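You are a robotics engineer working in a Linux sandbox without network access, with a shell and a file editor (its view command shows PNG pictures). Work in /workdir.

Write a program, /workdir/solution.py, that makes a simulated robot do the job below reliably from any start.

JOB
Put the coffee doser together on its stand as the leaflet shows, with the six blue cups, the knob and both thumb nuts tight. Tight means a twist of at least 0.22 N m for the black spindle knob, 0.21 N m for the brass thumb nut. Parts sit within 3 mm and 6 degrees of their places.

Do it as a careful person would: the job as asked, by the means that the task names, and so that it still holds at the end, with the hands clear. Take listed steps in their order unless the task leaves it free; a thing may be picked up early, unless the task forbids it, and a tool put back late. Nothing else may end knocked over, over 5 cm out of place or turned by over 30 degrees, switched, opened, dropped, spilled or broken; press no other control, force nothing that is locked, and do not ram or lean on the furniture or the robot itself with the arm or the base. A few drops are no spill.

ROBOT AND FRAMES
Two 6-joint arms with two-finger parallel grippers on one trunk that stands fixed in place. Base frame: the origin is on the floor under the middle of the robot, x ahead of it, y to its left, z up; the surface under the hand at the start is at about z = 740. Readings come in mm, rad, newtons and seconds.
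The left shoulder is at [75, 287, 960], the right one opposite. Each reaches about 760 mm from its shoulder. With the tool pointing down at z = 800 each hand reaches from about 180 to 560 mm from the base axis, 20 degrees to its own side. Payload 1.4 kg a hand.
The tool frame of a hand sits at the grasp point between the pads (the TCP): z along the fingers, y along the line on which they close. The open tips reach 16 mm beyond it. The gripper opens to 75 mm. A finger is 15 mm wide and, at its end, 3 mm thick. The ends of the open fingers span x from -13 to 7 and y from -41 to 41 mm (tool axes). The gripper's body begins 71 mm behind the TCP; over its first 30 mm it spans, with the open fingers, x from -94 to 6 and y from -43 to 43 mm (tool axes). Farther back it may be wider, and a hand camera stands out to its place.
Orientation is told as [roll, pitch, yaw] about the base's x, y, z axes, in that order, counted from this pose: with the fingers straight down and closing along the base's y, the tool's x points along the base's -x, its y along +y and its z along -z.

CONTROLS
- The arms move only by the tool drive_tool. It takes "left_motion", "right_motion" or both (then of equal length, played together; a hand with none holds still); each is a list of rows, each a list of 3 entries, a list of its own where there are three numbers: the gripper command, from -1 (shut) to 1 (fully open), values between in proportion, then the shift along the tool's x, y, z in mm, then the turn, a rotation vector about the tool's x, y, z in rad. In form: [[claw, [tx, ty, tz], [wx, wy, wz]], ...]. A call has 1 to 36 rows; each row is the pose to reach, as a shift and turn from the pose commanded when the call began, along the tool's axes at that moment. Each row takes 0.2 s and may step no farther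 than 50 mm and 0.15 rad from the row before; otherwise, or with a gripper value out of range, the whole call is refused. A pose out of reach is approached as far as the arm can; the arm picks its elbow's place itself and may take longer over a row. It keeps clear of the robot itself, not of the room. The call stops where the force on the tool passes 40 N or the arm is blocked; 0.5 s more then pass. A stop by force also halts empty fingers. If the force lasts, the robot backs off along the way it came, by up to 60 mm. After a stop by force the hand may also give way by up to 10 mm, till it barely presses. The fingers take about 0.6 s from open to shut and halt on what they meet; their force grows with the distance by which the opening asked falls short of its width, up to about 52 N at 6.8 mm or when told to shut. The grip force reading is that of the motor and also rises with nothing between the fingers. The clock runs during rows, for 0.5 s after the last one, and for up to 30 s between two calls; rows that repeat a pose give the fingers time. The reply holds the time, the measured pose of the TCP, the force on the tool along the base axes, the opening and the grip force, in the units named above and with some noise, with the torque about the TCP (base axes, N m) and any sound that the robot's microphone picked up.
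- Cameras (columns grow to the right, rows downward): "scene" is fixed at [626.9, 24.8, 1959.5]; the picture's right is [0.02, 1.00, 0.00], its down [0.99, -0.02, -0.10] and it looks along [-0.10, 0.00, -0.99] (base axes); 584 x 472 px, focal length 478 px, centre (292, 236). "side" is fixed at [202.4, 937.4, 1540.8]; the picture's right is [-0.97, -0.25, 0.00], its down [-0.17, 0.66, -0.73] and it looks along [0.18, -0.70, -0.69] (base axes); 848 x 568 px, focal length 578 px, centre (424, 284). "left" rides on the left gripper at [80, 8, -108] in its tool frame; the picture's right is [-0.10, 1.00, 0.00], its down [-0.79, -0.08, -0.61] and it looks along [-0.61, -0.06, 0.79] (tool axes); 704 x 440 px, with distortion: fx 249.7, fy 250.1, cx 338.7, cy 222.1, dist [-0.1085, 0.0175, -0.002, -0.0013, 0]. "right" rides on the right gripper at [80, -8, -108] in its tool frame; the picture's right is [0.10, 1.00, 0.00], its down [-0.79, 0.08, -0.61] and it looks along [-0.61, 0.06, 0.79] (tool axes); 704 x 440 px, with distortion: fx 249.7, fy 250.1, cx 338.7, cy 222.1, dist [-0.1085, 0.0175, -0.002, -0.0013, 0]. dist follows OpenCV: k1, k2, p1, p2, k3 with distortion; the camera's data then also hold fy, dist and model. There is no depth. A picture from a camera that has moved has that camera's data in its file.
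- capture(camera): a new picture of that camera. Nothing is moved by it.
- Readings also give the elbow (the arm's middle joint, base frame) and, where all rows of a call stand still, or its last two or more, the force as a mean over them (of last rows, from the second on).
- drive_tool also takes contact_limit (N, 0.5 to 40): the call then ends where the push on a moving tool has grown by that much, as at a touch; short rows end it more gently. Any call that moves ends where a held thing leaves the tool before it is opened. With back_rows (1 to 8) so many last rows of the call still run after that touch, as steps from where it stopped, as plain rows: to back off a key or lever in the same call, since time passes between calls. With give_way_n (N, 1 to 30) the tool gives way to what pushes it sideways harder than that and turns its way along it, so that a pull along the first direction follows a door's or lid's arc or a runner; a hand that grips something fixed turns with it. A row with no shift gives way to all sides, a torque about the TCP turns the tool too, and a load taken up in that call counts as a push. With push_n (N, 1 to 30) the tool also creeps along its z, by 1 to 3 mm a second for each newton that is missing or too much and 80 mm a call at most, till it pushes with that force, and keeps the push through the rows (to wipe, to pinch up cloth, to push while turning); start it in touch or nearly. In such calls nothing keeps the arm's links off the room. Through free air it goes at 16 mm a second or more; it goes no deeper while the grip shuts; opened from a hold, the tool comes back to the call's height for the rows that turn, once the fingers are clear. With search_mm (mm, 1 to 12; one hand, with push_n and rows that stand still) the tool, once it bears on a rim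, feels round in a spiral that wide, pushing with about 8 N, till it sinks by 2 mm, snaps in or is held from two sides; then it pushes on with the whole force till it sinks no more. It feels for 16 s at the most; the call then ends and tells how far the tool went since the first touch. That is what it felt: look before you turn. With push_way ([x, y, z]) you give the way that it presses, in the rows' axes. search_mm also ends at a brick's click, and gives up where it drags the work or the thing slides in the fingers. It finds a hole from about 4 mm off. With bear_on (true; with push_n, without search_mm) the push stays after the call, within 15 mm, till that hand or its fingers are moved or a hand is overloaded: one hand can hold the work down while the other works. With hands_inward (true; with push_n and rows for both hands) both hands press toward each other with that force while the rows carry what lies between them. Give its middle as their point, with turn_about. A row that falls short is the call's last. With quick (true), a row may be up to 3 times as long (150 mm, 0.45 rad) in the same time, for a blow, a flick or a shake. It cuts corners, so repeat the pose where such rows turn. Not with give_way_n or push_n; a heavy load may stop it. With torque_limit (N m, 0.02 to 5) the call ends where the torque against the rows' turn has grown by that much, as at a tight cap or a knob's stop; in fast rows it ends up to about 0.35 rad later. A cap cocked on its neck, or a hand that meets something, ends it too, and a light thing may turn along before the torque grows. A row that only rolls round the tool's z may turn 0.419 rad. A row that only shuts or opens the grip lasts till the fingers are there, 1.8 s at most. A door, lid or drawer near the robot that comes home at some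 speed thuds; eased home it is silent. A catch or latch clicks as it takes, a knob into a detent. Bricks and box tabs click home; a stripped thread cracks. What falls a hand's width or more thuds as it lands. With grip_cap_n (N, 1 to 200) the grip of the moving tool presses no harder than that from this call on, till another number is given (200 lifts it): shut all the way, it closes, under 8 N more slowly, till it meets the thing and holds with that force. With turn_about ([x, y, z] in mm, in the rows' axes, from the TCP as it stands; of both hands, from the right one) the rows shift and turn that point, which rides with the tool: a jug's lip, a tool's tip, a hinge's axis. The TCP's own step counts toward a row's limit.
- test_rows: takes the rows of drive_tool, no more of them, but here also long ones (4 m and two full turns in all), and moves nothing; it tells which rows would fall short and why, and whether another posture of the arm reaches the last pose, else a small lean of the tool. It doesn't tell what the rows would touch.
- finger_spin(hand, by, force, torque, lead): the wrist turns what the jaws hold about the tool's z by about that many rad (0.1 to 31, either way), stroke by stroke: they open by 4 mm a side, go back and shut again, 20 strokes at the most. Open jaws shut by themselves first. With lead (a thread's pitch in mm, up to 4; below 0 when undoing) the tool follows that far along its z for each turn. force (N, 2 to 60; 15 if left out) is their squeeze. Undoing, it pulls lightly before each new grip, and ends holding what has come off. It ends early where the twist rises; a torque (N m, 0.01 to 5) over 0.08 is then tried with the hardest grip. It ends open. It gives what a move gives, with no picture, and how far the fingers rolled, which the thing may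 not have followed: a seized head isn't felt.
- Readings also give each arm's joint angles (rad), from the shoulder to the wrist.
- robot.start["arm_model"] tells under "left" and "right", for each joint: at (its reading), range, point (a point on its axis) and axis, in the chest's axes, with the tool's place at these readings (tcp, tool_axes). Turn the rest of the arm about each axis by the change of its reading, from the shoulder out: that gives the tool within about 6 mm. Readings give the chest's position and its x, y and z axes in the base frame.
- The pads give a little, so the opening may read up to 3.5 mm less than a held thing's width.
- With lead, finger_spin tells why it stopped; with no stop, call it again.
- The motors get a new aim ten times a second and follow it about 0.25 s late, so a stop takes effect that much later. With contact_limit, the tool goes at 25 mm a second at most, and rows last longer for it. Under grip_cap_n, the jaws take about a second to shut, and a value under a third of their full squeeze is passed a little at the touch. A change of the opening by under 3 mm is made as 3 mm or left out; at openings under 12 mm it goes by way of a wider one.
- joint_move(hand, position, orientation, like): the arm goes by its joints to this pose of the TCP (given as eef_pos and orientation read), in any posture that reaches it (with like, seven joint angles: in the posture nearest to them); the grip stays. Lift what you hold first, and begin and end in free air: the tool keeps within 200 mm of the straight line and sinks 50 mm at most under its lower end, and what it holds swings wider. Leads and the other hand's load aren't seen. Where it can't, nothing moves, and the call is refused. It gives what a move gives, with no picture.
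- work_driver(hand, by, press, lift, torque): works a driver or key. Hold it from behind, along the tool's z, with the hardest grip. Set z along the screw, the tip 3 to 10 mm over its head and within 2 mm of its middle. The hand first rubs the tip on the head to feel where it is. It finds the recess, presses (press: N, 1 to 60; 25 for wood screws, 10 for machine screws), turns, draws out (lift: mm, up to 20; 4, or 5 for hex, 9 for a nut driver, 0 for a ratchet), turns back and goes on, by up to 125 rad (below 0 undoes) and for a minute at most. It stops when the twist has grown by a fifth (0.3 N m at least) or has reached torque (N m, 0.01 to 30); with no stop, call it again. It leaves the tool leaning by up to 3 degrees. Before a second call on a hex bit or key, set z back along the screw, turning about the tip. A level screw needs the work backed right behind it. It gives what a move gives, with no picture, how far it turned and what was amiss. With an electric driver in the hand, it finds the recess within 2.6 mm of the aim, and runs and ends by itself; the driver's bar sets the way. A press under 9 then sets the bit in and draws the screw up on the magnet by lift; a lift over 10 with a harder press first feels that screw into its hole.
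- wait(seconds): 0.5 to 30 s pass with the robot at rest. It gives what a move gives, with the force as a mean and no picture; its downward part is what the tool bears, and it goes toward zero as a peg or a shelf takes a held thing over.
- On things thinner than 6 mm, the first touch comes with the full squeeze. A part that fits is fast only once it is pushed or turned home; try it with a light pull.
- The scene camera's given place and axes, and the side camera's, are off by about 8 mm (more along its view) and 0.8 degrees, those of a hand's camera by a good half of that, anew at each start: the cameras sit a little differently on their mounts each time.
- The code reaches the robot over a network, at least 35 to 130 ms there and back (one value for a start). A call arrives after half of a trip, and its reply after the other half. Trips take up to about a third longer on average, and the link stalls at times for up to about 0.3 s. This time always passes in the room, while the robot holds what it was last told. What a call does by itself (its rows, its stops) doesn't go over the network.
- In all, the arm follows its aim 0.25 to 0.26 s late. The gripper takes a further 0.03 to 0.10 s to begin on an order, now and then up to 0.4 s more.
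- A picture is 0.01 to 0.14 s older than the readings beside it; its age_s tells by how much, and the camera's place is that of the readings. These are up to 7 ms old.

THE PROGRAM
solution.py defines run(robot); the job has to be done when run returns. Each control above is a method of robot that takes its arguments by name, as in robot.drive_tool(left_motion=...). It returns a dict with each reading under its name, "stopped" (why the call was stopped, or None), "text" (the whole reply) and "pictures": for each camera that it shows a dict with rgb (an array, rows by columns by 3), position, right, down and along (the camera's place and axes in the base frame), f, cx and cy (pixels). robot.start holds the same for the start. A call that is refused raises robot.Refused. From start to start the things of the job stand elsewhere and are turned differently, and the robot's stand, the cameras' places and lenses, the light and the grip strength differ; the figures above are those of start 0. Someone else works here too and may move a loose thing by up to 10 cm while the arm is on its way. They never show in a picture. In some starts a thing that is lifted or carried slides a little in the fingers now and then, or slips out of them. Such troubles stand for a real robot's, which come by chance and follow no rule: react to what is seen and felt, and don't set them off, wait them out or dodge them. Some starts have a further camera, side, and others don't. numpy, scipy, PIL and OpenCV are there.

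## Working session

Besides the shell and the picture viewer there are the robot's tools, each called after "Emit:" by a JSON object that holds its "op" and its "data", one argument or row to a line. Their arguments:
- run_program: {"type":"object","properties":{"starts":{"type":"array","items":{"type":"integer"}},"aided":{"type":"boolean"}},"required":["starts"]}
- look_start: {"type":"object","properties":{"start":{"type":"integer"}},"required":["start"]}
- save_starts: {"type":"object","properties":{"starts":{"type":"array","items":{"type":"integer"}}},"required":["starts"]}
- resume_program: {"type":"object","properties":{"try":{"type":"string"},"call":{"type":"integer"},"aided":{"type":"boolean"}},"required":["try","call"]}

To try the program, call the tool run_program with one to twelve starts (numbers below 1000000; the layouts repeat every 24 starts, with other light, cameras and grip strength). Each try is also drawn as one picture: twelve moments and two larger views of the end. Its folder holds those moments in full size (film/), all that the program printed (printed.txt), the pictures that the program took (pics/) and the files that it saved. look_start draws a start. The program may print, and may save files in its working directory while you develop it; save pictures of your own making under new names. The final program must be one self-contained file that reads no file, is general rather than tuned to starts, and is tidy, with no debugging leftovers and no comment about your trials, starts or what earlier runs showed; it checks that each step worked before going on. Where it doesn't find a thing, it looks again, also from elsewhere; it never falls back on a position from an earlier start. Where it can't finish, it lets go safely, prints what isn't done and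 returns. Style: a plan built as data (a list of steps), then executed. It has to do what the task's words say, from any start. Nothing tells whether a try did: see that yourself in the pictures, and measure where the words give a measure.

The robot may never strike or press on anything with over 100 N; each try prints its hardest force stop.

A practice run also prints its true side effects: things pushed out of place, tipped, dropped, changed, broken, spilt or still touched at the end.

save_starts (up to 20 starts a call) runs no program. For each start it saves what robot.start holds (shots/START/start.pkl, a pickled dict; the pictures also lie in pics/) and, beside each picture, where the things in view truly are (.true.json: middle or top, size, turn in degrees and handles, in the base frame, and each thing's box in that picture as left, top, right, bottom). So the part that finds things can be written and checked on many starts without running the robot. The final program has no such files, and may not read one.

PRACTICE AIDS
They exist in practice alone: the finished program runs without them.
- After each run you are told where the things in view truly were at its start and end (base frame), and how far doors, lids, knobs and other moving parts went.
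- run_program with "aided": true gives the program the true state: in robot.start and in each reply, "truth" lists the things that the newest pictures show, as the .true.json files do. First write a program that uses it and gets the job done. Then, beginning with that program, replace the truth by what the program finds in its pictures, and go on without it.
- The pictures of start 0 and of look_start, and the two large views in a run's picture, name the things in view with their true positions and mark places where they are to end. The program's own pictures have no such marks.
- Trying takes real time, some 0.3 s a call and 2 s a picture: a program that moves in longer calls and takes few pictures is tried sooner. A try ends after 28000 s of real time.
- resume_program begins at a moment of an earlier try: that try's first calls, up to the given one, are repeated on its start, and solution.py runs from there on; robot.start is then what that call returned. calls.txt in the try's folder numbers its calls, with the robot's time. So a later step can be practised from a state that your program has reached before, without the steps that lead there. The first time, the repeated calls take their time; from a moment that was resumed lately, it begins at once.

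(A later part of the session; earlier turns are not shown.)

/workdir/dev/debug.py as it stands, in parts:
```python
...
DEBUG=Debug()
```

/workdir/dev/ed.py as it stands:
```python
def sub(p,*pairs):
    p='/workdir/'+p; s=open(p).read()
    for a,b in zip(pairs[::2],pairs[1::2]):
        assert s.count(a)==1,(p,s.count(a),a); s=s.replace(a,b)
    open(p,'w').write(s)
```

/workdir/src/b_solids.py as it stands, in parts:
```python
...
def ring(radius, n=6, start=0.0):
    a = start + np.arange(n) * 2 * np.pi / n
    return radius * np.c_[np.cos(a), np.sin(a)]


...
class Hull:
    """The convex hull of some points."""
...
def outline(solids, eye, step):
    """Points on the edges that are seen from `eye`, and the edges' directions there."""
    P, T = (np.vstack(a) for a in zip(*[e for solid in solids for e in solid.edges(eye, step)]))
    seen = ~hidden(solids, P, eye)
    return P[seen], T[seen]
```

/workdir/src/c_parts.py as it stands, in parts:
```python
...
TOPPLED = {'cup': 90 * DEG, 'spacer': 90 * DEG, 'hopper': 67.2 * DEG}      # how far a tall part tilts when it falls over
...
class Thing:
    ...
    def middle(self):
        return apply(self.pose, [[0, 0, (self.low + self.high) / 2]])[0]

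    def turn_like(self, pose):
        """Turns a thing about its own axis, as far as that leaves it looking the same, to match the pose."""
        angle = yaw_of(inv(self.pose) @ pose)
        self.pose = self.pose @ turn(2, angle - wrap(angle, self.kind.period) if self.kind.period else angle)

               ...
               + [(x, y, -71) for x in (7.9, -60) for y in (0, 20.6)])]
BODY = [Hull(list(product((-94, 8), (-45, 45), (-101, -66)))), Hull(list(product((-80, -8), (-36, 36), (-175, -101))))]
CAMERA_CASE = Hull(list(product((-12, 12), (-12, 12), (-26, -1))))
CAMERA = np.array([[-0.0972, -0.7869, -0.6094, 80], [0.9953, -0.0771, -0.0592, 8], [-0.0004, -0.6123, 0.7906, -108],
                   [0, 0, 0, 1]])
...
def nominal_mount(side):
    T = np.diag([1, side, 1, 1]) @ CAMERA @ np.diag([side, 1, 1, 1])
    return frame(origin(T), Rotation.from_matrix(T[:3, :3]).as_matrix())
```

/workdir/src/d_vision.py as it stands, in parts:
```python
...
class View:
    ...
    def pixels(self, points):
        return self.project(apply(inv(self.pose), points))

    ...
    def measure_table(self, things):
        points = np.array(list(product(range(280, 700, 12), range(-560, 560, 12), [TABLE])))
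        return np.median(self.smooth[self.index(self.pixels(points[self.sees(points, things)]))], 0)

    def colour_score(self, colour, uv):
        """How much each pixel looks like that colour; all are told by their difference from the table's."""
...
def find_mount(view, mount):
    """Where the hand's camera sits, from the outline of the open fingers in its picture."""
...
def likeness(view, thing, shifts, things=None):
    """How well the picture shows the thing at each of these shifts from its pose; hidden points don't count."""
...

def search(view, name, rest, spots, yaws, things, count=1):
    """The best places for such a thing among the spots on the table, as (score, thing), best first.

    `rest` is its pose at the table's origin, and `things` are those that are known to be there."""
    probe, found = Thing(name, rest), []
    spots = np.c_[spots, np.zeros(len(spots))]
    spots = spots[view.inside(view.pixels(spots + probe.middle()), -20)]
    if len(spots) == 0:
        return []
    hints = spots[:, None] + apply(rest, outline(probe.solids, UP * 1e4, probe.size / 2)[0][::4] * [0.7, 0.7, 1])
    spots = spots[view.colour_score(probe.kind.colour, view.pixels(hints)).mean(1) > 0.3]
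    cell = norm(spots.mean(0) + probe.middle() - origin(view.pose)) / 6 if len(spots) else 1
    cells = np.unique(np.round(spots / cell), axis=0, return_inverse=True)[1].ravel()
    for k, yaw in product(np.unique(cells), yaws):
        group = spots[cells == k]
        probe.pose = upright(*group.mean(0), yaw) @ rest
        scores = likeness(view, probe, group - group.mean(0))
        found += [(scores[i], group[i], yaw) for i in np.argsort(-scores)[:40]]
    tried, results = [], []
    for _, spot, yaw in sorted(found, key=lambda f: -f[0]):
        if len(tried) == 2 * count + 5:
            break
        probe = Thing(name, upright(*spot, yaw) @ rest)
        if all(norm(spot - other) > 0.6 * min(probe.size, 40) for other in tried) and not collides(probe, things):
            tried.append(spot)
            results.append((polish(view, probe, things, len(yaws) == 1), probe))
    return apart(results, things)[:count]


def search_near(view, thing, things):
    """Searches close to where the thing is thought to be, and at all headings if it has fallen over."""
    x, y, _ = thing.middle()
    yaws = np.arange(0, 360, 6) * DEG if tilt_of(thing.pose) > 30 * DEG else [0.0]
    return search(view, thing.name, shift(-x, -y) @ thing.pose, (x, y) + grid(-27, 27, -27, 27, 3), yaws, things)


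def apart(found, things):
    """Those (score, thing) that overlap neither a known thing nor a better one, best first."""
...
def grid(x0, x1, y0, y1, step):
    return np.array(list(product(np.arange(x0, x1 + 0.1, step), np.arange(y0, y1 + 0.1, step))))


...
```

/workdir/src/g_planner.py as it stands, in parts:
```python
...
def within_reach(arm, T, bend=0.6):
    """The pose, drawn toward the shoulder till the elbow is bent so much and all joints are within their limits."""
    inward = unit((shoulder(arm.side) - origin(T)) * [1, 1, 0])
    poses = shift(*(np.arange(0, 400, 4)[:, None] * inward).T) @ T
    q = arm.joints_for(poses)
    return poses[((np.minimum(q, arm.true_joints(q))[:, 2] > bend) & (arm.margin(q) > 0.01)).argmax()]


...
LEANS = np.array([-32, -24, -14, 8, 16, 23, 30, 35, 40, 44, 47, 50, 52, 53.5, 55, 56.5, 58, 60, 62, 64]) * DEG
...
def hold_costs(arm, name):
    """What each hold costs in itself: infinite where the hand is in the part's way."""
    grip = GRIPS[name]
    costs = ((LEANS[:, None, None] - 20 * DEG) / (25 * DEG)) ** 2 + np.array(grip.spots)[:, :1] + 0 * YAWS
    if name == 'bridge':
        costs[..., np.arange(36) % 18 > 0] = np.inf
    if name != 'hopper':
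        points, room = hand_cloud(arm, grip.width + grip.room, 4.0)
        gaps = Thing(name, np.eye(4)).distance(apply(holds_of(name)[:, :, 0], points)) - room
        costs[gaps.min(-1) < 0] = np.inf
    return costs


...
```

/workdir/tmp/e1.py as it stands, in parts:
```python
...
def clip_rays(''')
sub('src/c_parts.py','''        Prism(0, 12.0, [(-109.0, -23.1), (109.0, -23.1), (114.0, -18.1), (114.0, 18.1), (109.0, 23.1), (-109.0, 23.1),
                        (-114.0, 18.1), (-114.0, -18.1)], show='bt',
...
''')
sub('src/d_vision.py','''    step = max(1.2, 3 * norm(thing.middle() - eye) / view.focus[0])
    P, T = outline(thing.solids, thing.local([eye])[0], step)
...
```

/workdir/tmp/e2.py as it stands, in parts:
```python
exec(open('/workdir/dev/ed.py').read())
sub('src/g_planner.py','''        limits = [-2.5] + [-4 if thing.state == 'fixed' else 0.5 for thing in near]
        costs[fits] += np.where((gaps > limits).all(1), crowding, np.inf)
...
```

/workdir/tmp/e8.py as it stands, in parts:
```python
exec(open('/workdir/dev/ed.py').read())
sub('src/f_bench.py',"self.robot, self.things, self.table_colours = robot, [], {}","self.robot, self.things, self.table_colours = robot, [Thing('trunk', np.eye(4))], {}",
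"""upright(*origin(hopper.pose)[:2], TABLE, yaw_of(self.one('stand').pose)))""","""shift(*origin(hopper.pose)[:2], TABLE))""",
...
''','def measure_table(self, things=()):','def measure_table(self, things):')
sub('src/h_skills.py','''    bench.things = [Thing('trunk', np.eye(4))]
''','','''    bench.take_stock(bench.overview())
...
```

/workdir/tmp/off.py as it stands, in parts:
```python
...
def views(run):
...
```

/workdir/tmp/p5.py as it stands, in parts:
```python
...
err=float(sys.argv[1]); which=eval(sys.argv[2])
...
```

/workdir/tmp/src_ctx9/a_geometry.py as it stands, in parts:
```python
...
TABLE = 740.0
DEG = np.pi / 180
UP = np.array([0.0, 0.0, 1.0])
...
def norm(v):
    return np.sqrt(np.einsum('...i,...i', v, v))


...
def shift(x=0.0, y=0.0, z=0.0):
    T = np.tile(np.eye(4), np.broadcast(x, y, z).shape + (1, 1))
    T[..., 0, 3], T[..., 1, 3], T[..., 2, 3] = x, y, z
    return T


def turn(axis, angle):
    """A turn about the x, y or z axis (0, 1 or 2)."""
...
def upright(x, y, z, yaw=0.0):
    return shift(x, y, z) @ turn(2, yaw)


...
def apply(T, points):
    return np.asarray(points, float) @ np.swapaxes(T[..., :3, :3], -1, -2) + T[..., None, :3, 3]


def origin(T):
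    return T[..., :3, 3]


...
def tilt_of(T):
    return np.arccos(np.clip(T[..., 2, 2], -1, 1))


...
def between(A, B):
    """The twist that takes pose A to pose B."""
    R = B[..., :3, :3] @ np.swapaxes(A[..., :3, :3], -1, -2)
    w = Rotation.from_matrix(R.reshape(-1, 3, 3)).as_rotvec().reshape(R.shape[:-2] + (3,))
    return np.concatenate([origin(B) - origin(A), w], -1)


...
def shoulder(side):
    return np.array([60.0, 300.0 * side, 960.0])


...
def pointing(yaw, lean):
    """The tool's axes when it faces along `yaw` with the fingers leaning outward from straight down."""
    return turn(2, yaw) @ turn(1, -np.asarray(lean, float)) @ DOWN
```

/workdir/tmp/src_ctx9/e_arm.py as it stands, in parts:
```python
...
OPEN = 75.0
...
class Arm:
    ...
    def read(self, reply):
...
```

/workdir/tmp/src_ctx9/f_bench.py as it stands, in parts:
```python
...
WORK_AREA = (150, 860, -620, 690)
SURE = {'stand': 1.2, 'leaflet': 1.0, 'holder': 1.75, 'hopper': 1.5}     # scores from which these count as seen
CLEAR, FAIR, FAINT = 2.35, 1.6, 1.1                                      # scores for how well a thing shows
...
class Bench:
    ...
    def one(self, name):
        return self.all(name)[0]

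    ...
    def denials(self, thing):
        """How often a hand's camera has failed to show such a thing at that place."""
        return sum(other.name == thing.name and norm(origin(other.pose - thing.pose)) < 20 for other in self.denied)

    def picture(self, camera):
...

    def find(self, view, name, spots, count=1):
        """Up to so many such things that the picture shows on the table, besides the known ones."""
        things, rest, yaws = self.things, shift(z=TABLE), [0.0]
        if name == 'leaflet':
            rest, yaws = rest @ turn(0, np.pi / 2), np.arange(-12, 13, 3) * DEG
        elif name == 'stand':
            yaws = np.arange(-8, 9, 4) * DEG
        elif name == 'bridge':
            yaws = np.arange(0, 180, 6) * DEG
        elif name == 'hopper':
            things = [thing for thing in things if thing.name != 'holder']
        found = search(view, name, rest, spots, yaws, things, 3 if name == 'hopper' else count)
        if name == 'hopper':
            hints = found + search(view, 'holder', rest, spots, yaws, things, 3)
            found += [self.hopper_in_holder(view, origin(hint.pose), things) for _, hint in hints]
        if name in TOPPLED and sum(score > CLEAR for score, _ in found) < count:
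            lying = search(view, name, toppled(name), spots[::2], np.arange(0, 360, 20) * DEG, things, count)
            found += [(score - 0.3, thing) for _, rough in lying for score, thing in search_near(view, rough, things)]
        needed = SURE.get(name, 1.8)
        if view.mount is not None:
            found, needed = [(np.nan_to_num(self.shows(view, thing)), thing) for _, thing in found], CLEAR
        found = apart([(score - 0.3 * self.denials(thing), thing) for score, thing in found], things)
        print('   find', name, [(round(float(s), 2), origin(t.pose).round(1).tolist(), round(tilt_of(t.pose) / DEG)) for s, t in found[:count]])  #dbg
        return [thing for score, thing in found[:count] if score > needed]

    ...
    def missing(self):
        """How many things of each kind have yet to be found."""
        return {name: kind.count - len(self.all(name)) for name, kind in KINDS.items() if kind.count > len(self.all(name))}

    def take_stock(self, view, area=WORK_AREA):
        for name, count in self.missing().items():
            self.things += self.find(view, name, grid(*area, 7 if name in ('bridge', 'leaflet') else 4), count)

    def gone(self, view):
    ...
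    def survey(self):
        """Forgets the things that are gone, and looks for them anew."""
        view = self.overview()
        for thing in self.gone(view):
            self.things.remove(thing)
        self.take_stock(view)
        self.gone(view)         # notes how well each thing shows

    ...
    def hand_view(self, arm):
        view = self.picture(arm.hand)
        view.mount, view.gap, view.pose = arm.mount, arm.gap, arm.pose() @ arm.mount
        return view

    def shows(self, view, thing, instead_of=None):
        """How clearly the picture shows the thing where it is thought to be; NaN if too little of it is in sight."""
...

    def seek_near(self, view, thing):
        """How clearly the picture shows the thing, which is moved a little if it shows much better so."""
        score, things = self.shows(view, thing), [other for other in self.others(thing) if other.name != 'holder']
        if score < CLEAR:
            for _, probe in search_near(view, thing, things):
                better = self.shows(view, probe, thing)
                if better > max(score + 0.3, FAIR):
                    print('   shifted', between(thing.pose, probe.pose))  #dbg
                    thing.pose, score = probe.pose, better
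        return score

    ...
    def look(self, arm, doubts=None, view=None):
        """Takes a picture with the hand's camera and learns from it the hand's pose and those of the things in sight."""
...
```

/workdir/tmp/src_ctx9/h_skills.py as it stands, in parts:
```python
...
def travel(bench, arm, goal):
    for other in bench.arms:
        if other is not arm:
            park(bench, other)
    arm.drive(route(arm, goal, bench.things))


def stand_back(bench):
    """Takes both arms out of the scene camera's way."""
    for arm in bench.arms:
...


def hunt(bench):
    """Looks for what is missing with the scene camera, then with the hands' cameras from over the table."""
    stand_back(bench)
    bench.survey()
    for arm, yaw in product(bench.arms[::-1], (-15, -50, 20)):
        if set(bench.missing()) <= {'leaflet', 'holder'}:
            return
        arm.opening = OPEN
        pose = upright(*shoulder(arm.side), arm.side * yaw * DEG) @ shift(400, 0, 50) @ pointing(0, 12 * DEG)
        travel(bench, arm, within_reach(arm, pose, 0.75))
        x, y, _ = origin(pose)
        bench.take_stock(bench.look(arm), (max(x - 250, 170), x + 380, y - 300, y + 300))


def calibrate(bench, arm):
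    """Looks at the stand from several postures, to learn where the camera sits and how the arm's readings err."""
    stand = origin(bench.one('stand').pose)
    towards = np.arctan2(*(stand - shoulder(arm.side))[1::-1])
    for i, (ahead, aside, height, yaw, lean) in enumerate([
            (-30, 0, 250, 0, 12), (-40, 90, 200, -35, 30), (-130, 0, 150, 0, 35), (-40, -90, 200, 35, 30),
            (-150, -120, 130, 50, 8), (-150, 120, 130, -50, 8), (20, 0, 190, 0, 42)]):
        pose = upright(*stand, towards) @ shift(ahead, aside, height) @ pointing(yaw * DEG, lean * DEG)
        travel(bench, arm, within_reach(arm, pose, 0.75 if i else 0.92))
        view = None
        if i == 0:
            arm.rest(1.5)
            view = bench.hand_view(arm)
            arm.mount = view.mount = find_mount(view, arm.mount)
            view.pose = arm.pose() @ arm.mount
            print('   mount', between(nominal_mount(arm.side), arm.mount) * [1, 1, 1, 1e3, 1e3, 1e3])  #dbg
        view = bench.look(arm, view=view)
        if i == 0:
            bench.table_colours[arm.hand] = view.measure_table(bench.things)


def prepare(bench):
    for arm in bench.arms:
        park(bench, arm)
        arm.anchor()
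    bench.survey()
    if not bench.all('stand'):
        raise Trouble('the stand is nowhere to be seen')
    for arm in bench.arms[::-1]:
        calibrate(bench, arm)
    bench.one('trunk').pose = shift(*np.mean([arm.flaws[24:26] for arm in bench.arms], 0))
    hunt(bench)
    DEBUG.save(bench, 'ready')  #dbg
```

```bash
cd /workdir; cat src/i_handling.py src/j_screwing.py src/k_plan.py
```

```text
# ---------------------------------------------------------------- taking and placing

SLANTS = np.array([0, 4, 8, 12, 16, 20]) * DEG
NO_PUSH = np.zeros(6)
STOP_COST = 3.0


def raised(T, height):
    return shift(z=height) @ T


def part_pose(arm):
    return arm.pose() @ inv(arm.hold)


def misfit(arm, goal):
    return between(goal, part_pose(arm))


def over(thing, hold, height):
    """The tool's pose with the fingertips so high over the part's top, or so far out of the hopper's mouth."""
    way = thing.pose[:3, 2] if thing.name == 'hopper' else UP
    return shift(*way * (thing.high - GRIPS[thing.name].tip + height)) @ thing.pose @ hold


def confirm(bench, view, thing):
    """Makes sure that the part and its neighbours stand where they are thought to."""
    for other in bench.things:
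        near = norm(other.middle() - thing.middle()) < 70 + other.reach + thing.reach
        needed = FAIR if other is thing else FAINT
        if other.state == 'loose' and near and bench.seek_near(view, other) < needed and bench.denials(other) < 2:
            bench.denied.append(other)
            bench.things.remove(other)
            raise Trouble(f'the {other.name} is not where it was')


def reach_for(bench, thing, arm, hold):
    """Brings the open fingers round the part."""
    grip, before = GRIPS[thing.name], thing.pose
    arm.opening = min(grip.width + grip.room + 16, OPEN)
    travel(bench, arm, within_reach(arm, over(thing, hold, 30)))
    confirm(bench, bench.look(arm), thing)
    thing.turn_like(before)
    above = within_reach(arm, over(thing, hold, 4), TAUT)
    path = [*arm.line(above, 12), *arm.line(raised(thing.pose @ hold, 1.5), 7, above)]
    arm.drive(path, grip.width + grip.room + 4)
    bench.look(arm, {thing: spread(1, 1, 0, 0, 0, 0.02)} if thing.state == 'loose' else None)
    thing.turn_like(before)
    arm.settle(thing.pose @ hold, apply(inv(hold), [(0, 0, grip.tip)])[0], 1.0, 3)
    print('   settle', between(arm.pose(), thing.pose @ hold) * [1, 1, 1, 1e3, 1e3, 1e3])  #dbg


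def take_hold(bench, thing, arm, hold):
    grip = GRIPS[thing.name]
    reach_for(bench, thing, arm, hold)
    arm.set_fingers(0.0)
    print('   gap', arm.gap, arm.reply[arm.hand + '_grasp_force'])  #dbg
    if abs(arm.gap - grip.width + 1) > 5:
        raise Trouble(f'the fingers have missed the {thing.name}')
    thing.state, arm.held, arm.hold, arm.least_gap = 'held', thing, inv(thing.pose) @ arm.pose(), arm.gap - 6
    bench.look(arm)
    print('   hold', between(hold, arm.hold) * [1, 1, 1, 1e3, 1e3, 1e3])  #dbg
    arm.load = grip.mass


def pick(bench, grasp):
    thing, arm = grasp.thing, grasp.arm
    print('** pick', thing.name, origin(thing.pose), arm.hand, 'cost %.1f lean %.0f yaw %.0f -> %.0f' % (grasp.cost, np.degrees(np.arccos(-grasp.hold[2, 2])), wrap(yaw_of(thing.pose @ grasp.hold @ DOWN)) / DEG, wrap(yaw_of(grasp.goal @ grasp.hold @ DOWN)) / DEG), origin(grasp.hold), 'to', origin(grasp.goal), 'tilt %.0f -> %.0f t %.0f' % (tilt_of(thing.pose) / DEG, tilt_of(grasp.goal) / DEG, bench.robot.t))  #dbg
    take_hold(bench, thing, arm, grasp.hold)
    thing.source = thing.pose
    arm.drive(way_up(arm, 45, bench.things))


def bring(bench, arm, goal, mouth):
    """Carries the held part to just above the level, `mouth` mm over its goal, where it first meets something."""
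    hold = arm.hold  #dbg
    travel(bench, arm, within_reach(arm, raised(goal, mouth + 18) @ arm.hold, 0.55))
    bench.look(arm)
    view = DEBUG.view  #dbg
    if bench.shows(view, arm.held) < 1.7: print('   NOT SHOWN')  #dbg
    arm.drive(arm.line(raised(goal, mouth + 4) @ arm.hold, 5))
    bench.look(arm)
    print('   slid', between(hold, arm.hold) * [1, 1, 1, 1e3, 1e3, 1e3])  #dbg


def wiggle(arm, part, radius, twist, force, rows=20):
    """Presses the held part down while it circles round this pose and turns to and fro."""
    u = np.arange(1, rows + 1) / rows
    a, size = 2 * np.pi * u * rows / 8, np.minimum(1.3 * u + 0.2, 1) * (u < 0.95)
    poses = shift(radius * size * np.cos(a), radius * size * np.sin(a)) @ part @ turn(2, twist * size * np.sin(0.7 * a))
    arm.drive(arm.joints_for(poses @ arm.hold), wrench=[0, 0, -force, 0, 0, 0])


def lower(bench, arm, goal, mouth, twist, within):
    """Lowers the held part into its place.  Where it hangs, it is wiggled, or lifted and set down a little aside."""
    facing = turn(2, yaw_of(arm.pose() @ DOWN))[:2, :2]
    aside, stuck, miss = np.zeros(2), 0, misfit(arm, goal)
    lowest = miss[2]
    while stuck < 18:
        level = max(miss[2] - (7 if miss[2] > mouth - 3 else 9), -3)
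        target = shift(*aside) @ goal @ turn(2, twist * np.sin(2.1 * stuck) * min(stuck / 4, 1))
        arm.drive(arm.line(raised(target, level) @ arm.hold, 3, raised(target, miss[2]) @ arm.hold), wrench=NO_PUSH)
        short = misfit(arm, goal)[2] > max(level + 4, within)
        if short:
            bench.look(arm)
        miss = misfit(arm, goal)
        print('   stuck' if short else '   at', stuck, miss * [1, 1, 1, 1e3, 1e3, 1e3], aside, arm.reply[arm.hand + '_ft_force'], arm.gap)  #dbg
        if miss[2] < within:
            return
        engaged = miss[2] < mouth - 3
        if miss[2] < lowest - 2.5:
            lowest, aside = miss[2], np.clip(0.6 * miss[:2], -2, 2) if short and engaged else aside * (0.5 if engaged else 1)
            continue
        stuck += 1
        if stuck % 3 == 2:
            wiggle(arm, raised(goal, miss[2] - 1), 2.0 + 0.15 * stuck, twist, 1.5)
            miss, height = misfit(arm, goal), miss[2]
            if miss[2] < height - 2:
                continue
        spiral = np.sqrt(stuck - 1) * facing @ [1.2 * np.cos(2.4 * stuck), 0.7 * np.sin(2.4 * stuck)]
        aside = 0.4 * spiral if engaged else spiral - np.clip(0.4 * (miss[:2] - aside), -1.2, 1.2)
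        arm.drive(arm.line(shift(*aside, miss[2] + 3) @ goal @ arm.hold, 3), wrench=NO_PUSH)
        miss = misfit(arm, goal)
    arm.drive(arm.line(raised(goal, mouth + 15) @ arm.hold, 5), wrench=NO_PUSH)
    raise Trouble(f'the {arm.held.name} does not go in')


def let_go(arm, state):
    """Opens the fingers and draws them off the part."""
    thing, hold, grip = arm.held, arm.hold, GRIPS[arm.held.name]
    arm.load = 0.0
    arm.drive([arm.q], rest=0)
    thing.pose, thing.state, arm.held = part_pose(arm), state, None
    arm.set_fingers(grip.width + grip.room + 2)
    arm.drive(arm.line(within_reach(arm, over(thing, hold, 25), TAUT), 10))


def set_down(bench, arm, place):
    thing = arm.held
    bring(bench, arm, place, 4)
    arm.drive(arm.line(raised(place, -2.5) @ arm.hold, 2.5), wrench=NO_PUSH)
    print('   down', misfit(arm, place) * [1, 1, 1, 1e3, 1e3, 1e3])  #dbg
    let_go(arm, 'loose')
    thing.pose = upright(*origin(thing.pose)[:2], TABLE, yaw_of(thing.pose))
    bench.look(arm)


def slanted(goal, mouth, slant):
    """Where a part that is out of reach when level is let go: tipped toward the robot, just caught on its rods."""
    return raised(goal, mouth - 8) @ turn(0, -slant) if slant else goal


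def move_aside(bench, part, ghosts=()):
    """Puts the part somewhere else on the table, if a hand can."""
    stand_back(bench)
    stop = best_stopover(bench, part, pick_costs(bench, part, bench.things), away=160, ghosts=ghosts)
    if stop.cost < np.inf:
        pick(bench, stop)
        set_down(bench, stop.arm, stop.goal)


def free_up(bench, part, ghosts=()):
    """Moves a neighbour away if that makes the part much easier to get at."""
    limit = least(pick_costs(bench, part, bench.things)) - 2 * STOP_COST
    for other in bench.others(part) if limit > 0 else ():
        if other.state == 'loose' and other.name in GRIPS and norm(other.middle() - part.middle()) < 200 + other.size:
            if least(pick_costs(bench, part, bench.others(other))) < limit:
                return move_aside(bench, other, ghosts)


def loose_parts(bench, name):
    if bench.gone(bench.overview()) or not bench.all(name, 'loose'):
        hunt(bench)
    if not bench.all(name, 'loose'):
        raise Trouble(f'the {name} is nowhere to be seen')
    return bench.all(name, 'loose')


def fetch(bench, name, goal, mouth):
    """Picks up such a part in a hold that serves at the goal, after a stop on the table if that is better."""
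    for stops_left in (2, 1, 0):
        at_start = {part: pick_costs(bench, part, bench.things) for part in loose_parts(bench, name)}
        part, grasps, at_goal = min(at_start, key=lambda part: least(at_start[part])), [], {}
        if stops_left and least(at_start[part]) == np.inf:
            free_up(bench, part)
            continue
        things = bench.others(part) if len(at_start) == 1 else bench.things
        for slant, arm in product(SLANTS if name == 'bridge' else [0], bench.arms):
            end, own = slanted(goal, mouth, slant), hold_costs(arm, name)
            costs = place_costs(arm, name, end, things, (8 if slant else mouth) + 8, own < np.inf) + slant / (2.5 * DEG)
            grasps += [best_grasp(part, arm, at_start[part][arm], costs, end, like_turns(name)) for part in at_start]
            costs = (turned_costs(costs) + like_turns(name)[:, None, None, None]).min(0) + own
            at_goal[arm] = np.minimum(costs, at_goal.get(arm, np.inf))
        grasp = min(grasps, key=cost_of)
        if stops_left and least(at_start[part]) + least(at_goal) + STOP_COST + 2 < grasp.cost:
            stand_back(bench)
            stop = best_stopover(bench, part, at_start[part], at_goal)
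            print('   direct %.1f stop %.1f' % (grasp.cost, stop.cost))  #dbg
            if stop.cost + STOP_COST < grasp.cost:
                pick(bench, stop)
                set_down(bench, stop.arm, stop.goal)
                continue
        if grasp.cost == np.inf:
            raise Trouble(f'no hand can take the {name} to its place')
        pick(bench, grasp)
        return grasp


def sits_right(bench, arm, thing, goal, step):
    """Measures where the part that was let go has come to rest, and tells whether that is its place."""
    thing.pose = goal
    view = bench.look(arm, {thing: spread(0.7, 0.7, 1.5, 0.01, 0.01, 0.02)})
    bench.search_for(view, thing, goal, spread(1.5, 1.5, 4 + step.mouth / 4, 0.04, 0.04, 0.02))
    miss = between(goal, thing.pose)
    print('   end', miss * [1, 1, 1, 1e3, 1e3, 1e3], bench.shows(view, thing), DEBUG.truth(bench, thing.name)[:6])  #dbg
    return norm(miss[:2]) < 2.5 and miss[2] < step.within + 1.5 and tilt_of(thing.pose) < 4 * DEG


def put_on(bench, step):
    """Puts a part on the stand, and takes hold of it again if it doesn't come to sit right."""
    goal = bench.one('stand').pose @ step.place
    grasp = fetch(bench, step.part, goal, step.mouth)
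    arm, thing, level = grasp.arm, grasp.thing, tilt_of(grasp.goal) < DEG
    mouth = step.mouth if level else 8
    bring(bench, arm, grasp.goal, mouth)
    for again in range(3):
        if again:
            take_hold(bench, thing, arm, grasp.hold)
        lower(bench, arm, grasp.goal, mouth, step.twist * DEG, step.within if level else 3.5)
        let_go(arm, 'placed')
        if sits_right(bench, arm, thing, grasp.goal if level else goal @ turn(2, yaw_of(inv(goal) @ grasp.goal)), step):
            return
    raise Trouble(f'the {thing.name} does not sit right')


# ---------------------------------------------------------------- screwing

PITCH = {'knob': 1.5, 'nut': 1.25}
TWIST = 0.40        # N m as read: what is aimed at, since the joints' friction shows in the readings
TIGHT = 0.30        # N m as read: what has to be reached at least


def best_stroke(bench, thing, seat):
    """The arm, the hold and the first and last yaw for long and easy strokes."""
    strokes = []
    for arm in bench.arms:
        costs = (hold_costs(arm, thing.name) + place_costs(arm, thing.name, seat, bench.others(thing), 15))[:, 0]
        for steps in range(2, 14):
            runs = np.array([np.roll(costs, k, -1) for k in range(steps + 1)])
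            total = (runs.max(0) + runs.mean(0)) / 2 + 60 / steps
            lean, first = np.unravel_index(total.argmin(), total.shape)
            strokes.append((total.min(), arm, holds_of(thing.name)[lean, 0, 0], YAWS[first], YAWS[first] - steps * YAWS[1]))
    cost, *stroke = min(strokes, key=lambda stroke: stroke[0])
    print('** stroke', stroke[0].hand, 'cost %.1f lean %.0f' % (cost, np.degrees(np.arccos(-stroke[1][2, 2]))), np.array(stroke[2:]) / DEG, 't', bench.robot.t)  #dbg
    if cost == np.inf:
        raise Trouble(f'no hand can turn the {thing.name}')
    return stroke


class Screwing:
    """Turns a knob or nut down stroke by stroke, about its own axis, with the hand leaning as its reach needs."""

    def __init__(self, bench, thing, seat):
        self.bench, self.thing, self.seat, self.grip = bench, thing, seat, GRIPS[thing.name]
        self.arm, self.hold, self.first, self.last = best_stroke(bench, thing, seat)
        self.height = max(between(seat, thing.pose)[2], 0)

    def tool(self, yaw, height):
        return self.seat @ upright(0, 0, height, yaw) @ self.hold

    def yaw(self):
        middle = (self.first + self.last) / 2
        return middle + wrap(yaw_of(inv(self.seat) @ self.arm.pose() @ inv(self.hold)) - middle)

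    def swing(self, start, end, step, drop=0.0):
        """The path of readings from one yaw to another, at about `step` rad a row."""
        u = eased(int(abs(end - start) / step) + 2)
        return self.arm.joints_for(self.tool(start + (end - start) * u, self.height - drop * u))

    def measure(self):
        self.thing.pose = raised(self.seat, self.height)
        self.bench.look(self.arm, {self.thing: spread(0.3, 0.3, 1.0, 0.005, 0.005, 0)})
        print('   height %.1f seen' % self.height, between(self.seat, self.thing.pose)[:3], misfit_tool(self))  #dbg
        self.height = max(between(self.seat, self.thing.pose)[2], 0)

    def turn_down(self):
        """One stroke.  Tells whether it met resistance."""
        lead = PITCH[self.thing.name] / (2 * np.pi)
        path = self.swing(self.first, self.last, 0.06 if self.height < 1.3 else 0.1, lead * (self.first - self.last))
        try:
            self.arm.drive(path, 0.0, [0, 0, -1, 0, 0, 0], rest=0, torque_limit=0.2)
            met = False
        except Trouble as e:
            print('   met', e)  #dbg
            met = True
        print('   stroke yaw %.0f gap %.1f' % (self.yaw() / DEG, self.arm.gap), self.arm.reply[self.arm.hand + '_ft_force'], self.arm.reply[self.arm.hand + '_moment'], misfit_tool(self))  #dbg
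        if self.arm.gap < self.grip.width - 7:
            raise Trouble(f'the fingers have missed the {self.thing.name}')
        self.height = max(self.height - lead * (self.first - self.yaw()), 0)
        return met

    def go_back(self):
        self.arm.drive(self.swing(self.yaw(), self.first, 0.1), self.grip.width + self.grip.room + 2, rest=1)

    def tighten(self):
        """Turns on in small steps.  Gives the twist that both the reading and the wrist's give have shown twice."""
        arm, twists = self.arm, [0.0]
        arm.set_fingers(0.0)
        for yaw in np.arange(self.first, self.last, -2.5 * DEG)[1:25]:
            arm.drive(arm.joints_for(self.tool(yaw, self.height)[None]), wrench=NO_PUSH, rest=3)
            wound = STIFFNESS[5] * (abs(arm.aim - arm.q - arm.bias)[5] - 2 * FRICTION[5])
            twists = sorted(twists + [min(arm.reply[arm.hand + '_moment'][2], wound)])
            print('   twist', arm.reply[arm.hand + '_moment'][2], '%.2f yaw %.1f' % (wound, (self.yaw() - self.first) / DEG), (arm.aim - arm.q) * 1e3, arm.bias * 1e3, arm.gap)  #dbg
            if twists[-2] > TWIST or (len(twists) > 9 and twists[-1] < 0.15):
                break
        arm.drive([arm.q], wrench=NO_PUSH, rest=0)
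        return twists[-2]

    def run(self):
        self.thing.pose = raised(self.seat, self.height)
        reach_for(self.bench, self.thing, self.arm, turn(2, self.first) @ self.hold)
        for count in range(1, int(12 * 2 * np.pi / (self.first - self.last))):
            met = self.turn_down()
            self.go_back()
            if met or count % 4 == 0:
                self.measure()
            if met and self.tighten() > TIGHT:
                break
            if met:
                self.go_back()
        else:
            raise Trouble(f'the {self.thing.name} does not get tight')
        self.arm.set_fingers(self.grip.width + self.grip.room + 2)
        self.measure()
        self.arm.drive(way_up(self.arm, 45, self.bench.things))
        self.arm.anchor()
        if self.height > 2.5:
            raise Trouble(f'the {self.thing.name} is stuck above its seat')


def misfit_tool(s): return between(s.tool(s.yaw(), s.height), s.arm.pose()) * [1, 1, 1, 1e3, 1e3, 1e3]  #dbg
def screw_down(bench, step):
    seat = bench.one('stand').pose @ step.place
    thing = min(bench.all(step.part, 'placed'), key=lambda thing: norm(thing.middle() - origin(seat)))
    Screwing(bench, thing, seat).run()
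    print('   tight', DEBUG.truth(bench, thing.name))  #dbg


# ---------------------------------------------------------------- the plan

def make_room(bench, _):
    """Moves those parts aside that would be hard to get at once the doser has grown."""
    ghosts = [Thing(step.part, bench.one('stand').pose @ step.place) for step in PLAN if step.action is put_on]
    order = [ghost.name for ghost in ghosts]

    def cost_in_turn(part):
        before = ghosts[:order.index(part.name) + order.count(part.name) - 1]
        left = [thing for thing in bench.things if thing.name not in order[:len(before) + 1]]
        return least(pick_costs(bench, part, before + left))

    for part in [thing for thing in bench.things if thing.name in order]:
        if cost_in_turn(part) > STOP_COST + 2:
            free_up(bench, part, ghosts)
            if cost_in_turn(part) > least(pick_costs(bench, part, bench.things)) + STOP_COST:
                move_aside(bench, part, ghosts)


# place: where the part is to end, in the stand's frame.  mouth: how far over that it first meets something.
# twist: by how many degrees it is turned to and fro where it hangs.  within: how near its place it has to get.
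Step = namedtuple('Step', 'action part place mouth twist within', defaults=(0, 0, 1.2))
PLAN = [
    Step(make_room, 'parts', None),
    Step(put_on, 'plate', upright(0, 0, 45), 84, 2),
    Step(put_on, 'rotor', upright(0, 0, 55), 74, 4),
    *[Step(put_on, 'cup', upright(*pocket, 55), 8) for pocket in POCKETS[[0, 1, 5, 2, 4, 3]]],
    Step(put_on, 'disc', upright(0, 0, 91), 38, 4),
    *[Step(put_on, 'spacer', upright(*post, 58), 70) for post in POSTS],
    Step(put_on, 'knob', upright(0, 0, 121), 8, 0, 4),
    Step(screw_down, 'knob', upright(0, 0, 115)),
    Step(put_on, 'bridge', upright(52, 0, 103, 90 * DEG), 25, 0.5),
    *[step for post in POSTS for step in (Step(put_on, 'nut', upright(*post, 121), 7, 0, 3),
                                          Step(screw_down, 'nut', upright(*post, 115)))],
    Step(put_on, 'hopper', upright(52, 0, 102), 13, 0, 2),
    Step(put_on, 'lid', upright(52, 0, 179), 7, 0, 2),
]


def recover(bench):
    """Gets both hands empty and out of the way."""
    for arm in bench.arms:
        if arm.held and not arm.grips():
            bench.things.remove(arm.held)
            arm.held, arm.load = None, 0.0
        if arm.opening == 0 and not arm.held:
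            arm.set_fingers(min(arm.gap + 12, OPEN))
        if arm.pose()[2, 3] < TABLE + 230:
            arm.drive(way_up(arm, 90 if arm.held else 45, bench.things))
        arm.anchor()
        if arm.held:
            put_aside(bench, arm)
    stand_back(bench)


def put_aside(bench, arm):
    """Sets the held part down on a free spot, or else where it came from."""
    thing = arm.held
    thing.pose = part_pose(arm)
    hold = between(holds_of(thing.name), arm.hold)
    distance = norm(hold[..., :3]) + 100 * norm(hold[..., 3:])
    stop = best_stopover(bench, thing, {arm: np.where(distance == distance.min(), 0, np.inf)})
    set_down(bench, arm, stop.goal if stop.cost < np.inf else thing.source)


def attempt(bench, action, *arguments):
    """Tries an action a few times and tells whether it has worked."""
    for count in range(6):
        try:
            if count:
                recover(bench)
                hunt(bench)
            action(bench, *arguments)
            return True
        except Trouble as trouble:
            print('Trouble:', trouble)
    return False


def run(robot):
    bench, steps = Bench(robot), list(PLAN)
    if attempt(bench, prepare):
        while steps and attempt(bench, steps[0].action, steps[0]):
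            steps.pop(0)
            DEBUG.save(bench, 's%02d' % (len(PLAN) - len(steps)))  #dbg
    attempt(bench, recover)
    for step in steps:
        print('Not done:', step.action.__name__.replace('_', ' '), 'the', step.part)
```

```bash
cd /workdir; cp -r src tmp/src_ctx10; cat > tmp/e11a.py <<'EOF'
exec(open('/workdir/dev/ed.py').read())
sub('src/d_vision.py',
'''    if len(spots) == 0:
        return []
    hints = spots[:, None] + apply(rest, outline(probe.solids, UP * 1e4, probe.size / 2)[0][::4] * [0.7, 0.7, 1])
    spots = spots[view.colour_score(probe.kind.colour, view.pixels(hints)).mean(1) > 0.3]
    cell = norm(spots.mean(0) + probe.middle() - origin(view.pose)) / 6 if len(spots) else 1
    cells = np.unique(np.round(spots / cell), axis=0, return_inverse=True)[1].ravel()
    for k, yaw in product(np.unique(cells), yaws):
        group = spots[cells == k]
        probe.pose = upright(*group.mean(0), yaw) @ rest
        scores = likeness(view, probe, group - group.mean(0))
        found += [(scores[i], group[i], yaw) for i in np.argsort(-scores)[:40]]
''',
'''    hints = apply(rest, outline(probe.solids, UP * 1e4, probe.size / 2)[0][::4] * [0.7, 0.7, 1])
    for yaw in yaws:
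        colour = view.colour_score(probe.kind.colour, view.pixels(spots[:, None] + apply(turn(2, yaw), hints)))
        for group in patches(view, spots[colour.mean(1) > 0.3]):
            probe.pose = upright(*group.mean(0), yaw) @ rest
            scores = likeness(view, probe, group - group.mean(0))
            found += [(scores[i], group[i], yaw) for i in np.argsort(-scores)[:40]]
''',
'''def search(view, name, rest, spots, yaws, things, count=1):
''',
'''def patches(view, spots):
    """The spots on the table in groups, each so small that a thing looks much the same all over it."""
    if len(spots) == 0:
        return []
    size = norm(spots.mean(0) + TABLE * UP - origin(view.pose)) / 6
    cells = np.unique(np.round(spots / size), axis=0, return_inverse=True)[1].ravel()
    return [spots[cells == k] for k in np.unique(cells)]


def search(view, name, rest, spots, yaws, things, count=1):
''')
sub('src/f_bench.py',
'''        """How often a hand's camera has failed to show such a thing at that place."""
        return sum(other.name == thing.name and norm(origin(other.pose - thing.pose)) < 20 for other in self.denied)
''',
'''        """How often a hand has failed to find such a thing at that place."""
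        return sum(other.name == thing.name and norm(other.middle() - thing.middle()) < max(20, thing.size / 2)
                   for other in self.denied)

    def deny(self, thing):
        self.denied.append(thing)
        self.things.remove(thing)
''',
'''    def find(self, view, name, spots, count=1):
        """Up to so many such things that the picture shows on the table, besides the known ones."""
        things, rest, yaws = self.things, shift(z=TABLE), [0.0]
''',
'''    def candidates(self, view, name, count):
        """Where the picture may show such things on the table, besides the known ones, as (score, thing)."""
        things, rest, yaws = self.things, shift(z=TABLE), [0.0]
        spots = grid(*WORK_AREA, 7 if name in ('bridge', 'leaflet') else 4)
        if view.mount is not None:
            spots = spots[norm(spots - origin(view.pose)[:2]) < 380]
''',
'''            found += [(score - 0.3, thing) for _, rough in lying for score, thing in search_near(view, rough, things)]
        needed = SURE.get(name, 1.8)
        if view.mount is not None:
            found, needed = [(np.nan_to_num(self.shows(view, thing)), thing) for _, thing in found], CLEAR
        found = apart([(score - 0.3 * self.denials(thing), thing) for score, thing in found], things)
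''',
'''            found += [pair for _, rough in lying for pair in search_near(view, rough, things)]
        return found

    def find(self, views, name, count):
        """Up to so many new such things, from one picture of the scene or from several of a hand's camera."""
        found, needed = [pair for view in views for pair in self.candidates(view, name, count)], SURE.get(name, 1.8)
        if views[0].mount is not None:
            found, needed = [(self.shown_by(views, thing), thing) for _, thing in found], 2.15 if name == 'hopper' else CLEAR
        found = [(score - 0.3 * (self.denials(thing) + (name in TOPPLED and thing.has_fallen())), thing) for score, thing in found]
        found = apart(found, [thing for thing in self.things if (name, thing.name) != ('hopper', 'holder')])
''',
'''    def take_stock(self, view, area=WORK_AREA):
        for name, count in self.missing().items():
            self.things += self.find(view, name, grid(*area, 7 if name in ('bridge', 'leaflet') else 4), count)
''',
'''    def take_stock(self, views):
        for name, count in self.missing().items():
            if views[0].mount is None or name not in ('leaflet', 'holder'):
                self.things += self.find(views, name, count)
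''',
'''        self.take_stock(view)
''',
'''        self.take_stock([view])
''',
'''    def seek_near(self, view, thing):
''',
'''    def shown_by(self, views, thing):
        """How clearly the pictures show the thing on the whole; a single one has to show it the better."""
        return np.nanmean([FAINT] + [self.shows(view, thing) for view in views])

    def seek_near(self, view, thing):
''')
sub('src/c_parts.py',
'''    def turn_like(self, pose):
''',
'''    def has_fallen(self):
        return tilt_of(self.pose) > 30 * DEG

    def turn_like(self, pose):
''',
'''BODY = [Hull(list(product((-94, 8), (-45, 45), (-101, -66)))), Hull(list(product((-80, -8), (-36, 36), (-175, -101))))]
''',
'''BODY = [Hull(list(product((-94, 8), (-45, 45), (-101, -66)))),
        Hull([(x - 44, y, z) for x, y in ring(31.5, 12) for z in (-175, -101)])]
''')
sub('src/d_vision.py', '''if tilt_of(thing.pose) > 30 * DEG else [0.0]''', '''if thing.has_fallen() else [0.0]''')
sub('src/g_planner.py',
'''        costs[..., np.arange(36) % 18 > 0] = np.inf
''',
'''        costs[..., np.arange(36) % 18 > 0] = np.inf
        costs[LEANS > 48 * DEG] += 4        # the camera then sees it end on
''')
sub('src/i_handling.py',
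'''            bench.denied.append(other)
            bench.things.remove(other)
''',
'''            bench.deny(other)
''',
'''    if abs(arm.gap - grip.width + 1) > 5:
''',
'''    if abs(arm.gap - grip.width + 1) > 5:
        if thing.state == 'loose':
            bench.deny(thing)
''')
sub('src/h_skills.py',
'''def hunt(bench):
    """Looks for what is missing with the scene camera, then with the hands' cameras from over the table."""
    stand_back(bench)
    bench.survey()
    for arm, yaw in product(bench.arms[::-1], (-15, -50, 20)):
        if set(bench.missing()) <= {'leaflet', 'holder'}:
            return
        arm.opening = OPEN
        pose = upright(*shoulder(arm.side), arm.side * yaw * DEG) @ shift(400, 0, 50) @ pointing(0, 12 * DEG)
        travel(bench, arm, within_reach(arm, pose, 0.75))
        x, y, _ = origin(pose)
        bench.take_stock(bench.look(arm), (max(x - 250, 170), x + 380, y - 300, y + 300))
''',
'''def look_from(bench, arm, pose):
    travel(bench, arm, within_reach(arm, pose, 0.75))
    return bench.look(arm)


def hunt(bench, views=()):
    """Looks for what is missing with the scene camera, in these pictures, and then from over the table."""
    stand_back(bench)
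    bench.survey()
    if views:
        bench.take_stock(views)
    for arm, yaw in product(bench.arms[::-1], (-15, -50, 20)):
        if set(bench.missing()) <= {'leaflet', 'holder'}:
            return
        arm.opening, facing = OPEN, upright(*shoulder(arm.side), arm.side * yaw * DEG)
        bench.take_stock([look_from(bench, arm, facing @ shift(out, aside, 40) @ pointing(0, lean * DEG))
                          for out, aside, lean in ((420, 50, 25), (400, -50, 15), (330, 0, 5))])
''',
'''    """Looks at the stand from several postures, to learn where the camera sits and how the arm's readings err."""
    stand = origin(bench.one('stand').pose)
    towards = np.arctan2(*(stand - shoulder(arm.side))[1::-1])
    for i, (ahead, aside, height, yaw, lean) in enumerate([
            (-30, 0, 250, 0, 12), (-40, 90, 200, -35, 30), (-130, 0, 150, 0, 35), (-40, -90, 200, 35, 30),
            (-150, -120, 130, 50, 8), (-150, 120, 130, -50, 8), (20, 0, 190, 0, 42)]):
        pose = upright(*stand, towards) @ shift(ahead, aside, height) @ pointing(yaw * DEG, lean * DEG)
        travel(bench, arm, within_reach(arm, pose, 0.75 if i else 0.92))
        view = None
        if i == 0:
            arm.rest(1.5)
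            view = bench.hand_view(arm)
            arm.mount = view.mount = find_mount(view, arm.mount)
            view.pose = arm.pose() @ arm.mount
            print('   mount', between(nominal_mount(arm.side), arm.mount) * [1, 1, 1, 1e3, 1e3, 1e3])  #dbg
        view = bench.look(arm, view=view)
        if i == 0:
            bench.table_colours[arm.hand] = view.measure_table(bench.things)
''',
'''    """Takes pictures of the stand, to learn where the camera sits and how the arm's readings err, and gives them."""
    stand = origin(bench.one('stand').pose)
    facing = upright(*stand, np.arctan2(*(stand - shoulder(arm.side))[1::-1]))
    travel(bench, arm, within_reach(arm, facing @ shift(-30, 0, 250) @ pointing(0, 12 * DEG), 0.92))
    arm.rest(1.5)
    view = bench.hand_view(arm)
    arm.mount = view.mount = find_mount(view, arm.mount)
    view.pose = arm.pose() @ arm.mount
    print('   mount', between(nominal_mount(arm.side), arm.mount) * [1, 1, 1, 1e3, 1e3, 1e3])  #dbg
    bench.table_colours[arm.hand] = bench.look(arm, view=view).measure_table(bench.things)
    return [look_from(bench, arm, facing @ shift(ahead, aside, height) @ pointing(yaw * DEG, lean * DEG))
            for ahead, aside, height, yaw, lean in [(-40, 90, 200, -35, 30), (-130, 0, 150, 0, 35), (-40, -90, 200, 35, 30),
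                                                    (-150, -120, 130, 50, 8), (-150, 120, 130, -50, 8), (20, 0, 190, 0, 42)]]
''',
'''    for arm in bench.arms[::-1]:
        calibrate(bench, arm)
''',
'''    views = [view for arm in bench.arms[::-1] for view in calibrate(bench, arm)]
''',
'''    hunt(bench)
    DEBUG''', '''    hunt(bench, views)
    DEBUG''')
sub('src/k_plan.py', '''        except Trouble as trouble:''', '''        except (Trouble, np.linalg.LinAlgError) as trouble:''')
EOF
python3 tmp/e11a.py; cat dev/build.py; cat tmp/off.py; cat tmp/b2.py; cat tmp/h1.py; cat tmp/p5.py; cat tmp/short.sh
```

```text
import sys,glob
src=''.join(open(f).read() for f in sorted(glob.glob('/workdir/src/*.py')))
for extra in sys.argv[1:]: src+='\n\n'+open(extra).read()
open('/workdir/solution.py','w').write(src)
compile(src,'solution.py','exec')
exec(open('/workdir/dev/lib.py').read())
exec(open('/workdir/dev/debug.py').read())
np.set_printoptions(precision=2,suppress=True,linewidth=190)
class Fake:
    def __init__(s,start=0): s.start=pickle.load(open(f'/workdir/shots/{start}/start.pkl','rb')); s.n=0
def load(run,tag):
    b=Bench(Fake()); DEBUG.load(b,pickle.load(open(glob.glob('/workdir/runs/%s*/state_%s.pkl'%(run,tag))[0],'rb'))); return b
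from PIL import Image
def views(run):
    d=glob.glob('/workdir/runs/%s*'%run)[0]
    looks=pickle.load(open(d+'/looks.pkl','rb'))
    files={}
    for f in sorted(glob.glob(d+'/pics/*.json')):
        if 'true' in f: continue
        j=json.load(open(f)); files[tuple(np.round(j['position'],1))]=f[:-5]+'.png'
    for L in looks:
        f=files.get(tuple(np.round(L['pic']['position'],1)))
        if not f: continue
        v=View({**L['pic'],'rgb':np.array(Image.open(f).convert('RGB'))}); v.pose=L['pose']; v.mount=L['mount']; v.gap=L['gap']
        th=[]
        for n,p,s in L['things']:
            if n=='spindle': continue
            if n=='platform': n='trunk'
            t=Thing(n,p);t.state=s;th.append(t)
        v.table_colour=v.measure_table(th); v.n=L['n']; v.L=L
        yield v,th
def rigid(A,B):
    a,b=A.mean(0),B.mean(0); H=(A-a).T@(B-b); t=np.arctan2(H[0,1]-H[1,0],H[0,0]+H[1,1]); R=turn(2,t)[:2,:2]; return lambda P:(P-a)@R.T+b
def compare(things,s):
    T=truth(s); pairs=[]
    for n,c,yaw in T:
        t=min([t for t in things if t.name==n],key=lambda t:norm(origin(t.pose)[:2]-c[:2])); pairs.append((n,c,yaw,t))
    f=rigid(np.array([origin(p[3].pose)[:2] for p in pairs]),np.array([p[1][:2] for p in pairs]))
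    return [(n,norm(f(origin(t.pose)[:2])-c[:2]),wrap(yaw_of(t.pose)-(yaw+90*(n!='bridge'))*DEG,t.kind.period)/DEG if t.kind.period else 0) for n,c,yaw,t in pairs]
exec(open('/workdir/tmp/off.py').read())
b=load('038_start204','s14')
def scene(b,f):
    j=json.load(open(f[:-4]+'.json')); j['rgb']=np.array(Image.open(f).convert('RGB'))
    class R:
        def capture(s,camera): return {'pictures':{camera:j}}
    b.robot=R(); return b.overview()
br=b.one('bridge'); b.things.remove(br)
v=scene(b,'runs/038_start204/pics/598_scene.png')
print(v.table_colour)
b.find(v,'bridge',grid(*WORK_AREA,7),3)
br.pose=upright(475,-520,740,-30*DEG)
for _,p in search_near(v,br,b.things): print(_,origin(p.pose),yaw_of(p.pose)/DEG)
Image.fromarray(draw(v,[t for t in b.things+[p] if t.name!='trunk'],2,None)).save('tmp/a.png')
e,d,i,o=template(v,p)
print(v.colour_score('grey',v.pixels(i)).round(1), v.colour_score('light',v.pixels(i)).mean(), v.smooth[v.index(v.pixels(i))].mean(0), v.colour_score('table',v.pixels(o)).mean())
exec(open('/workdir/tmp/off.py').read())
import io,contextlib
run=sys.argv[1]
b=load(run,'ready')
# true hopper: where it was picked
import re
txt=open(glob.glob('/workdir/runs/%s*'%run)[0]+'/log.txt').read()
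m=re.findall(r'pick hopper \[([^\]]*)\]',txt)
if not m: m=[' '.join(map(str,origin(b.one('hopper').pose)))]
P=np.array(m[0].split(),float)
out=[]
for k,(v,th) in enumerate(views(run)):
    if k>=14: break
    b.things=[t for t in th if t.name!='hopper']
    v.table_colour=b.table_colours[v.L['hand']]
    h=Thing('hopper',shift(*P))
    with contextlib.redirect_stdout(io.StringIO()):
        adjust(v,[h],{h:ON_TABLE},STILL,(2,1.5,1,1),[t for t in b.things if t.name!='holder'])
        out.append(b.shows(v,h))
print(run,P,np.round(out,1))
# dry planning of all layouts
exec(open('/workdir/tmp/scn.py').read())
err=float(sys.argv[1]); which=eval(sys.argv[2])
class V:
    def pixels(s,P): return P
    def colour_score(s,c,P): return 1.0*(P[...,0]>s.edge)*(P[...,1]<600)
for s in which:
    b=Bench(Fake(s)); b.robot.t=0; b.things=[Thing('trunk',np.eye(4))]+[Thing(n,p) for n,p in LAY[s]]
    S=b.one('stand').pose; v=V(); v.edge=S[0,3]-273
    for a in b.arms:
        a.pose_at=(lambda a:lambda q:twisted(chain(a.side,q)[0],np.r_[0,0,0,turn(2,-a.side*0.4)[:3,:3]@[0,err,0]]))(a)
    out=[]
    def stand_back(b): pass
    b.overview=lambda:v; b.gone=lambda v:[]
    def hunt(b): pass
    def pick(b,g):
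        g.arm.held=g.thing; out.append('%s:%s%.0f/%.0f%s'%(g.thing.name[:3],g.arm.hand[0],g.cost,np.degrees(np.arccos(-g.hold[2,2])),'~%.0f,%.0f'%(tilt_of(g.goal)/DEG,norm(origin(g.hold)[:2])) if g.thing.name=='bridge' else ''))
    def set_down(b,arm,pl): arm.held.pose=pl; arm.held=None; out[-1]+='>(%.0f,%.0f)'%tuple(origin(pl)[:2])
    t0=time.time()
    for st in PLAN:
        goal=None if st.place is None else S@st.place
        try:
          with contextlib.redirect_stdout(io.StringIO()):
            if st.action is make_room: make_room(b,st); out.append('|')
            elif st.action is put_on:
                g=fetch(b,st.part,goal,st.mouth); g.thing.pose=goal; g.thing.state='placed'; g.arm.held=None; last=g.thing
            else:
                last.pose=goal; k=best_stroke(b,last,goal); out.append('[%s%.0f/%.0f]'%(k[0].hand[0],(k[2]-k[3])/DEG,np.degrees(np.arccos(-k[1][2,2]))))
        except Trouble as e:
            out.append('!!'+st.part+' '+str(e)[:8]); l=b.all(st.part,'loose')
            last=l[0] if l else Thing(st.part,goal); last.pose=goal; last.state='placed'
    print(s,'%.0fs'%(time.time()-t0),' '.join(out),flush=True)
sed -E ':a; s/ (pla|rot|cup|dis|spa|kno|nut|hop|lid):[lr][0-3]\/[0-9]+( |$)/ /; ta'
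```

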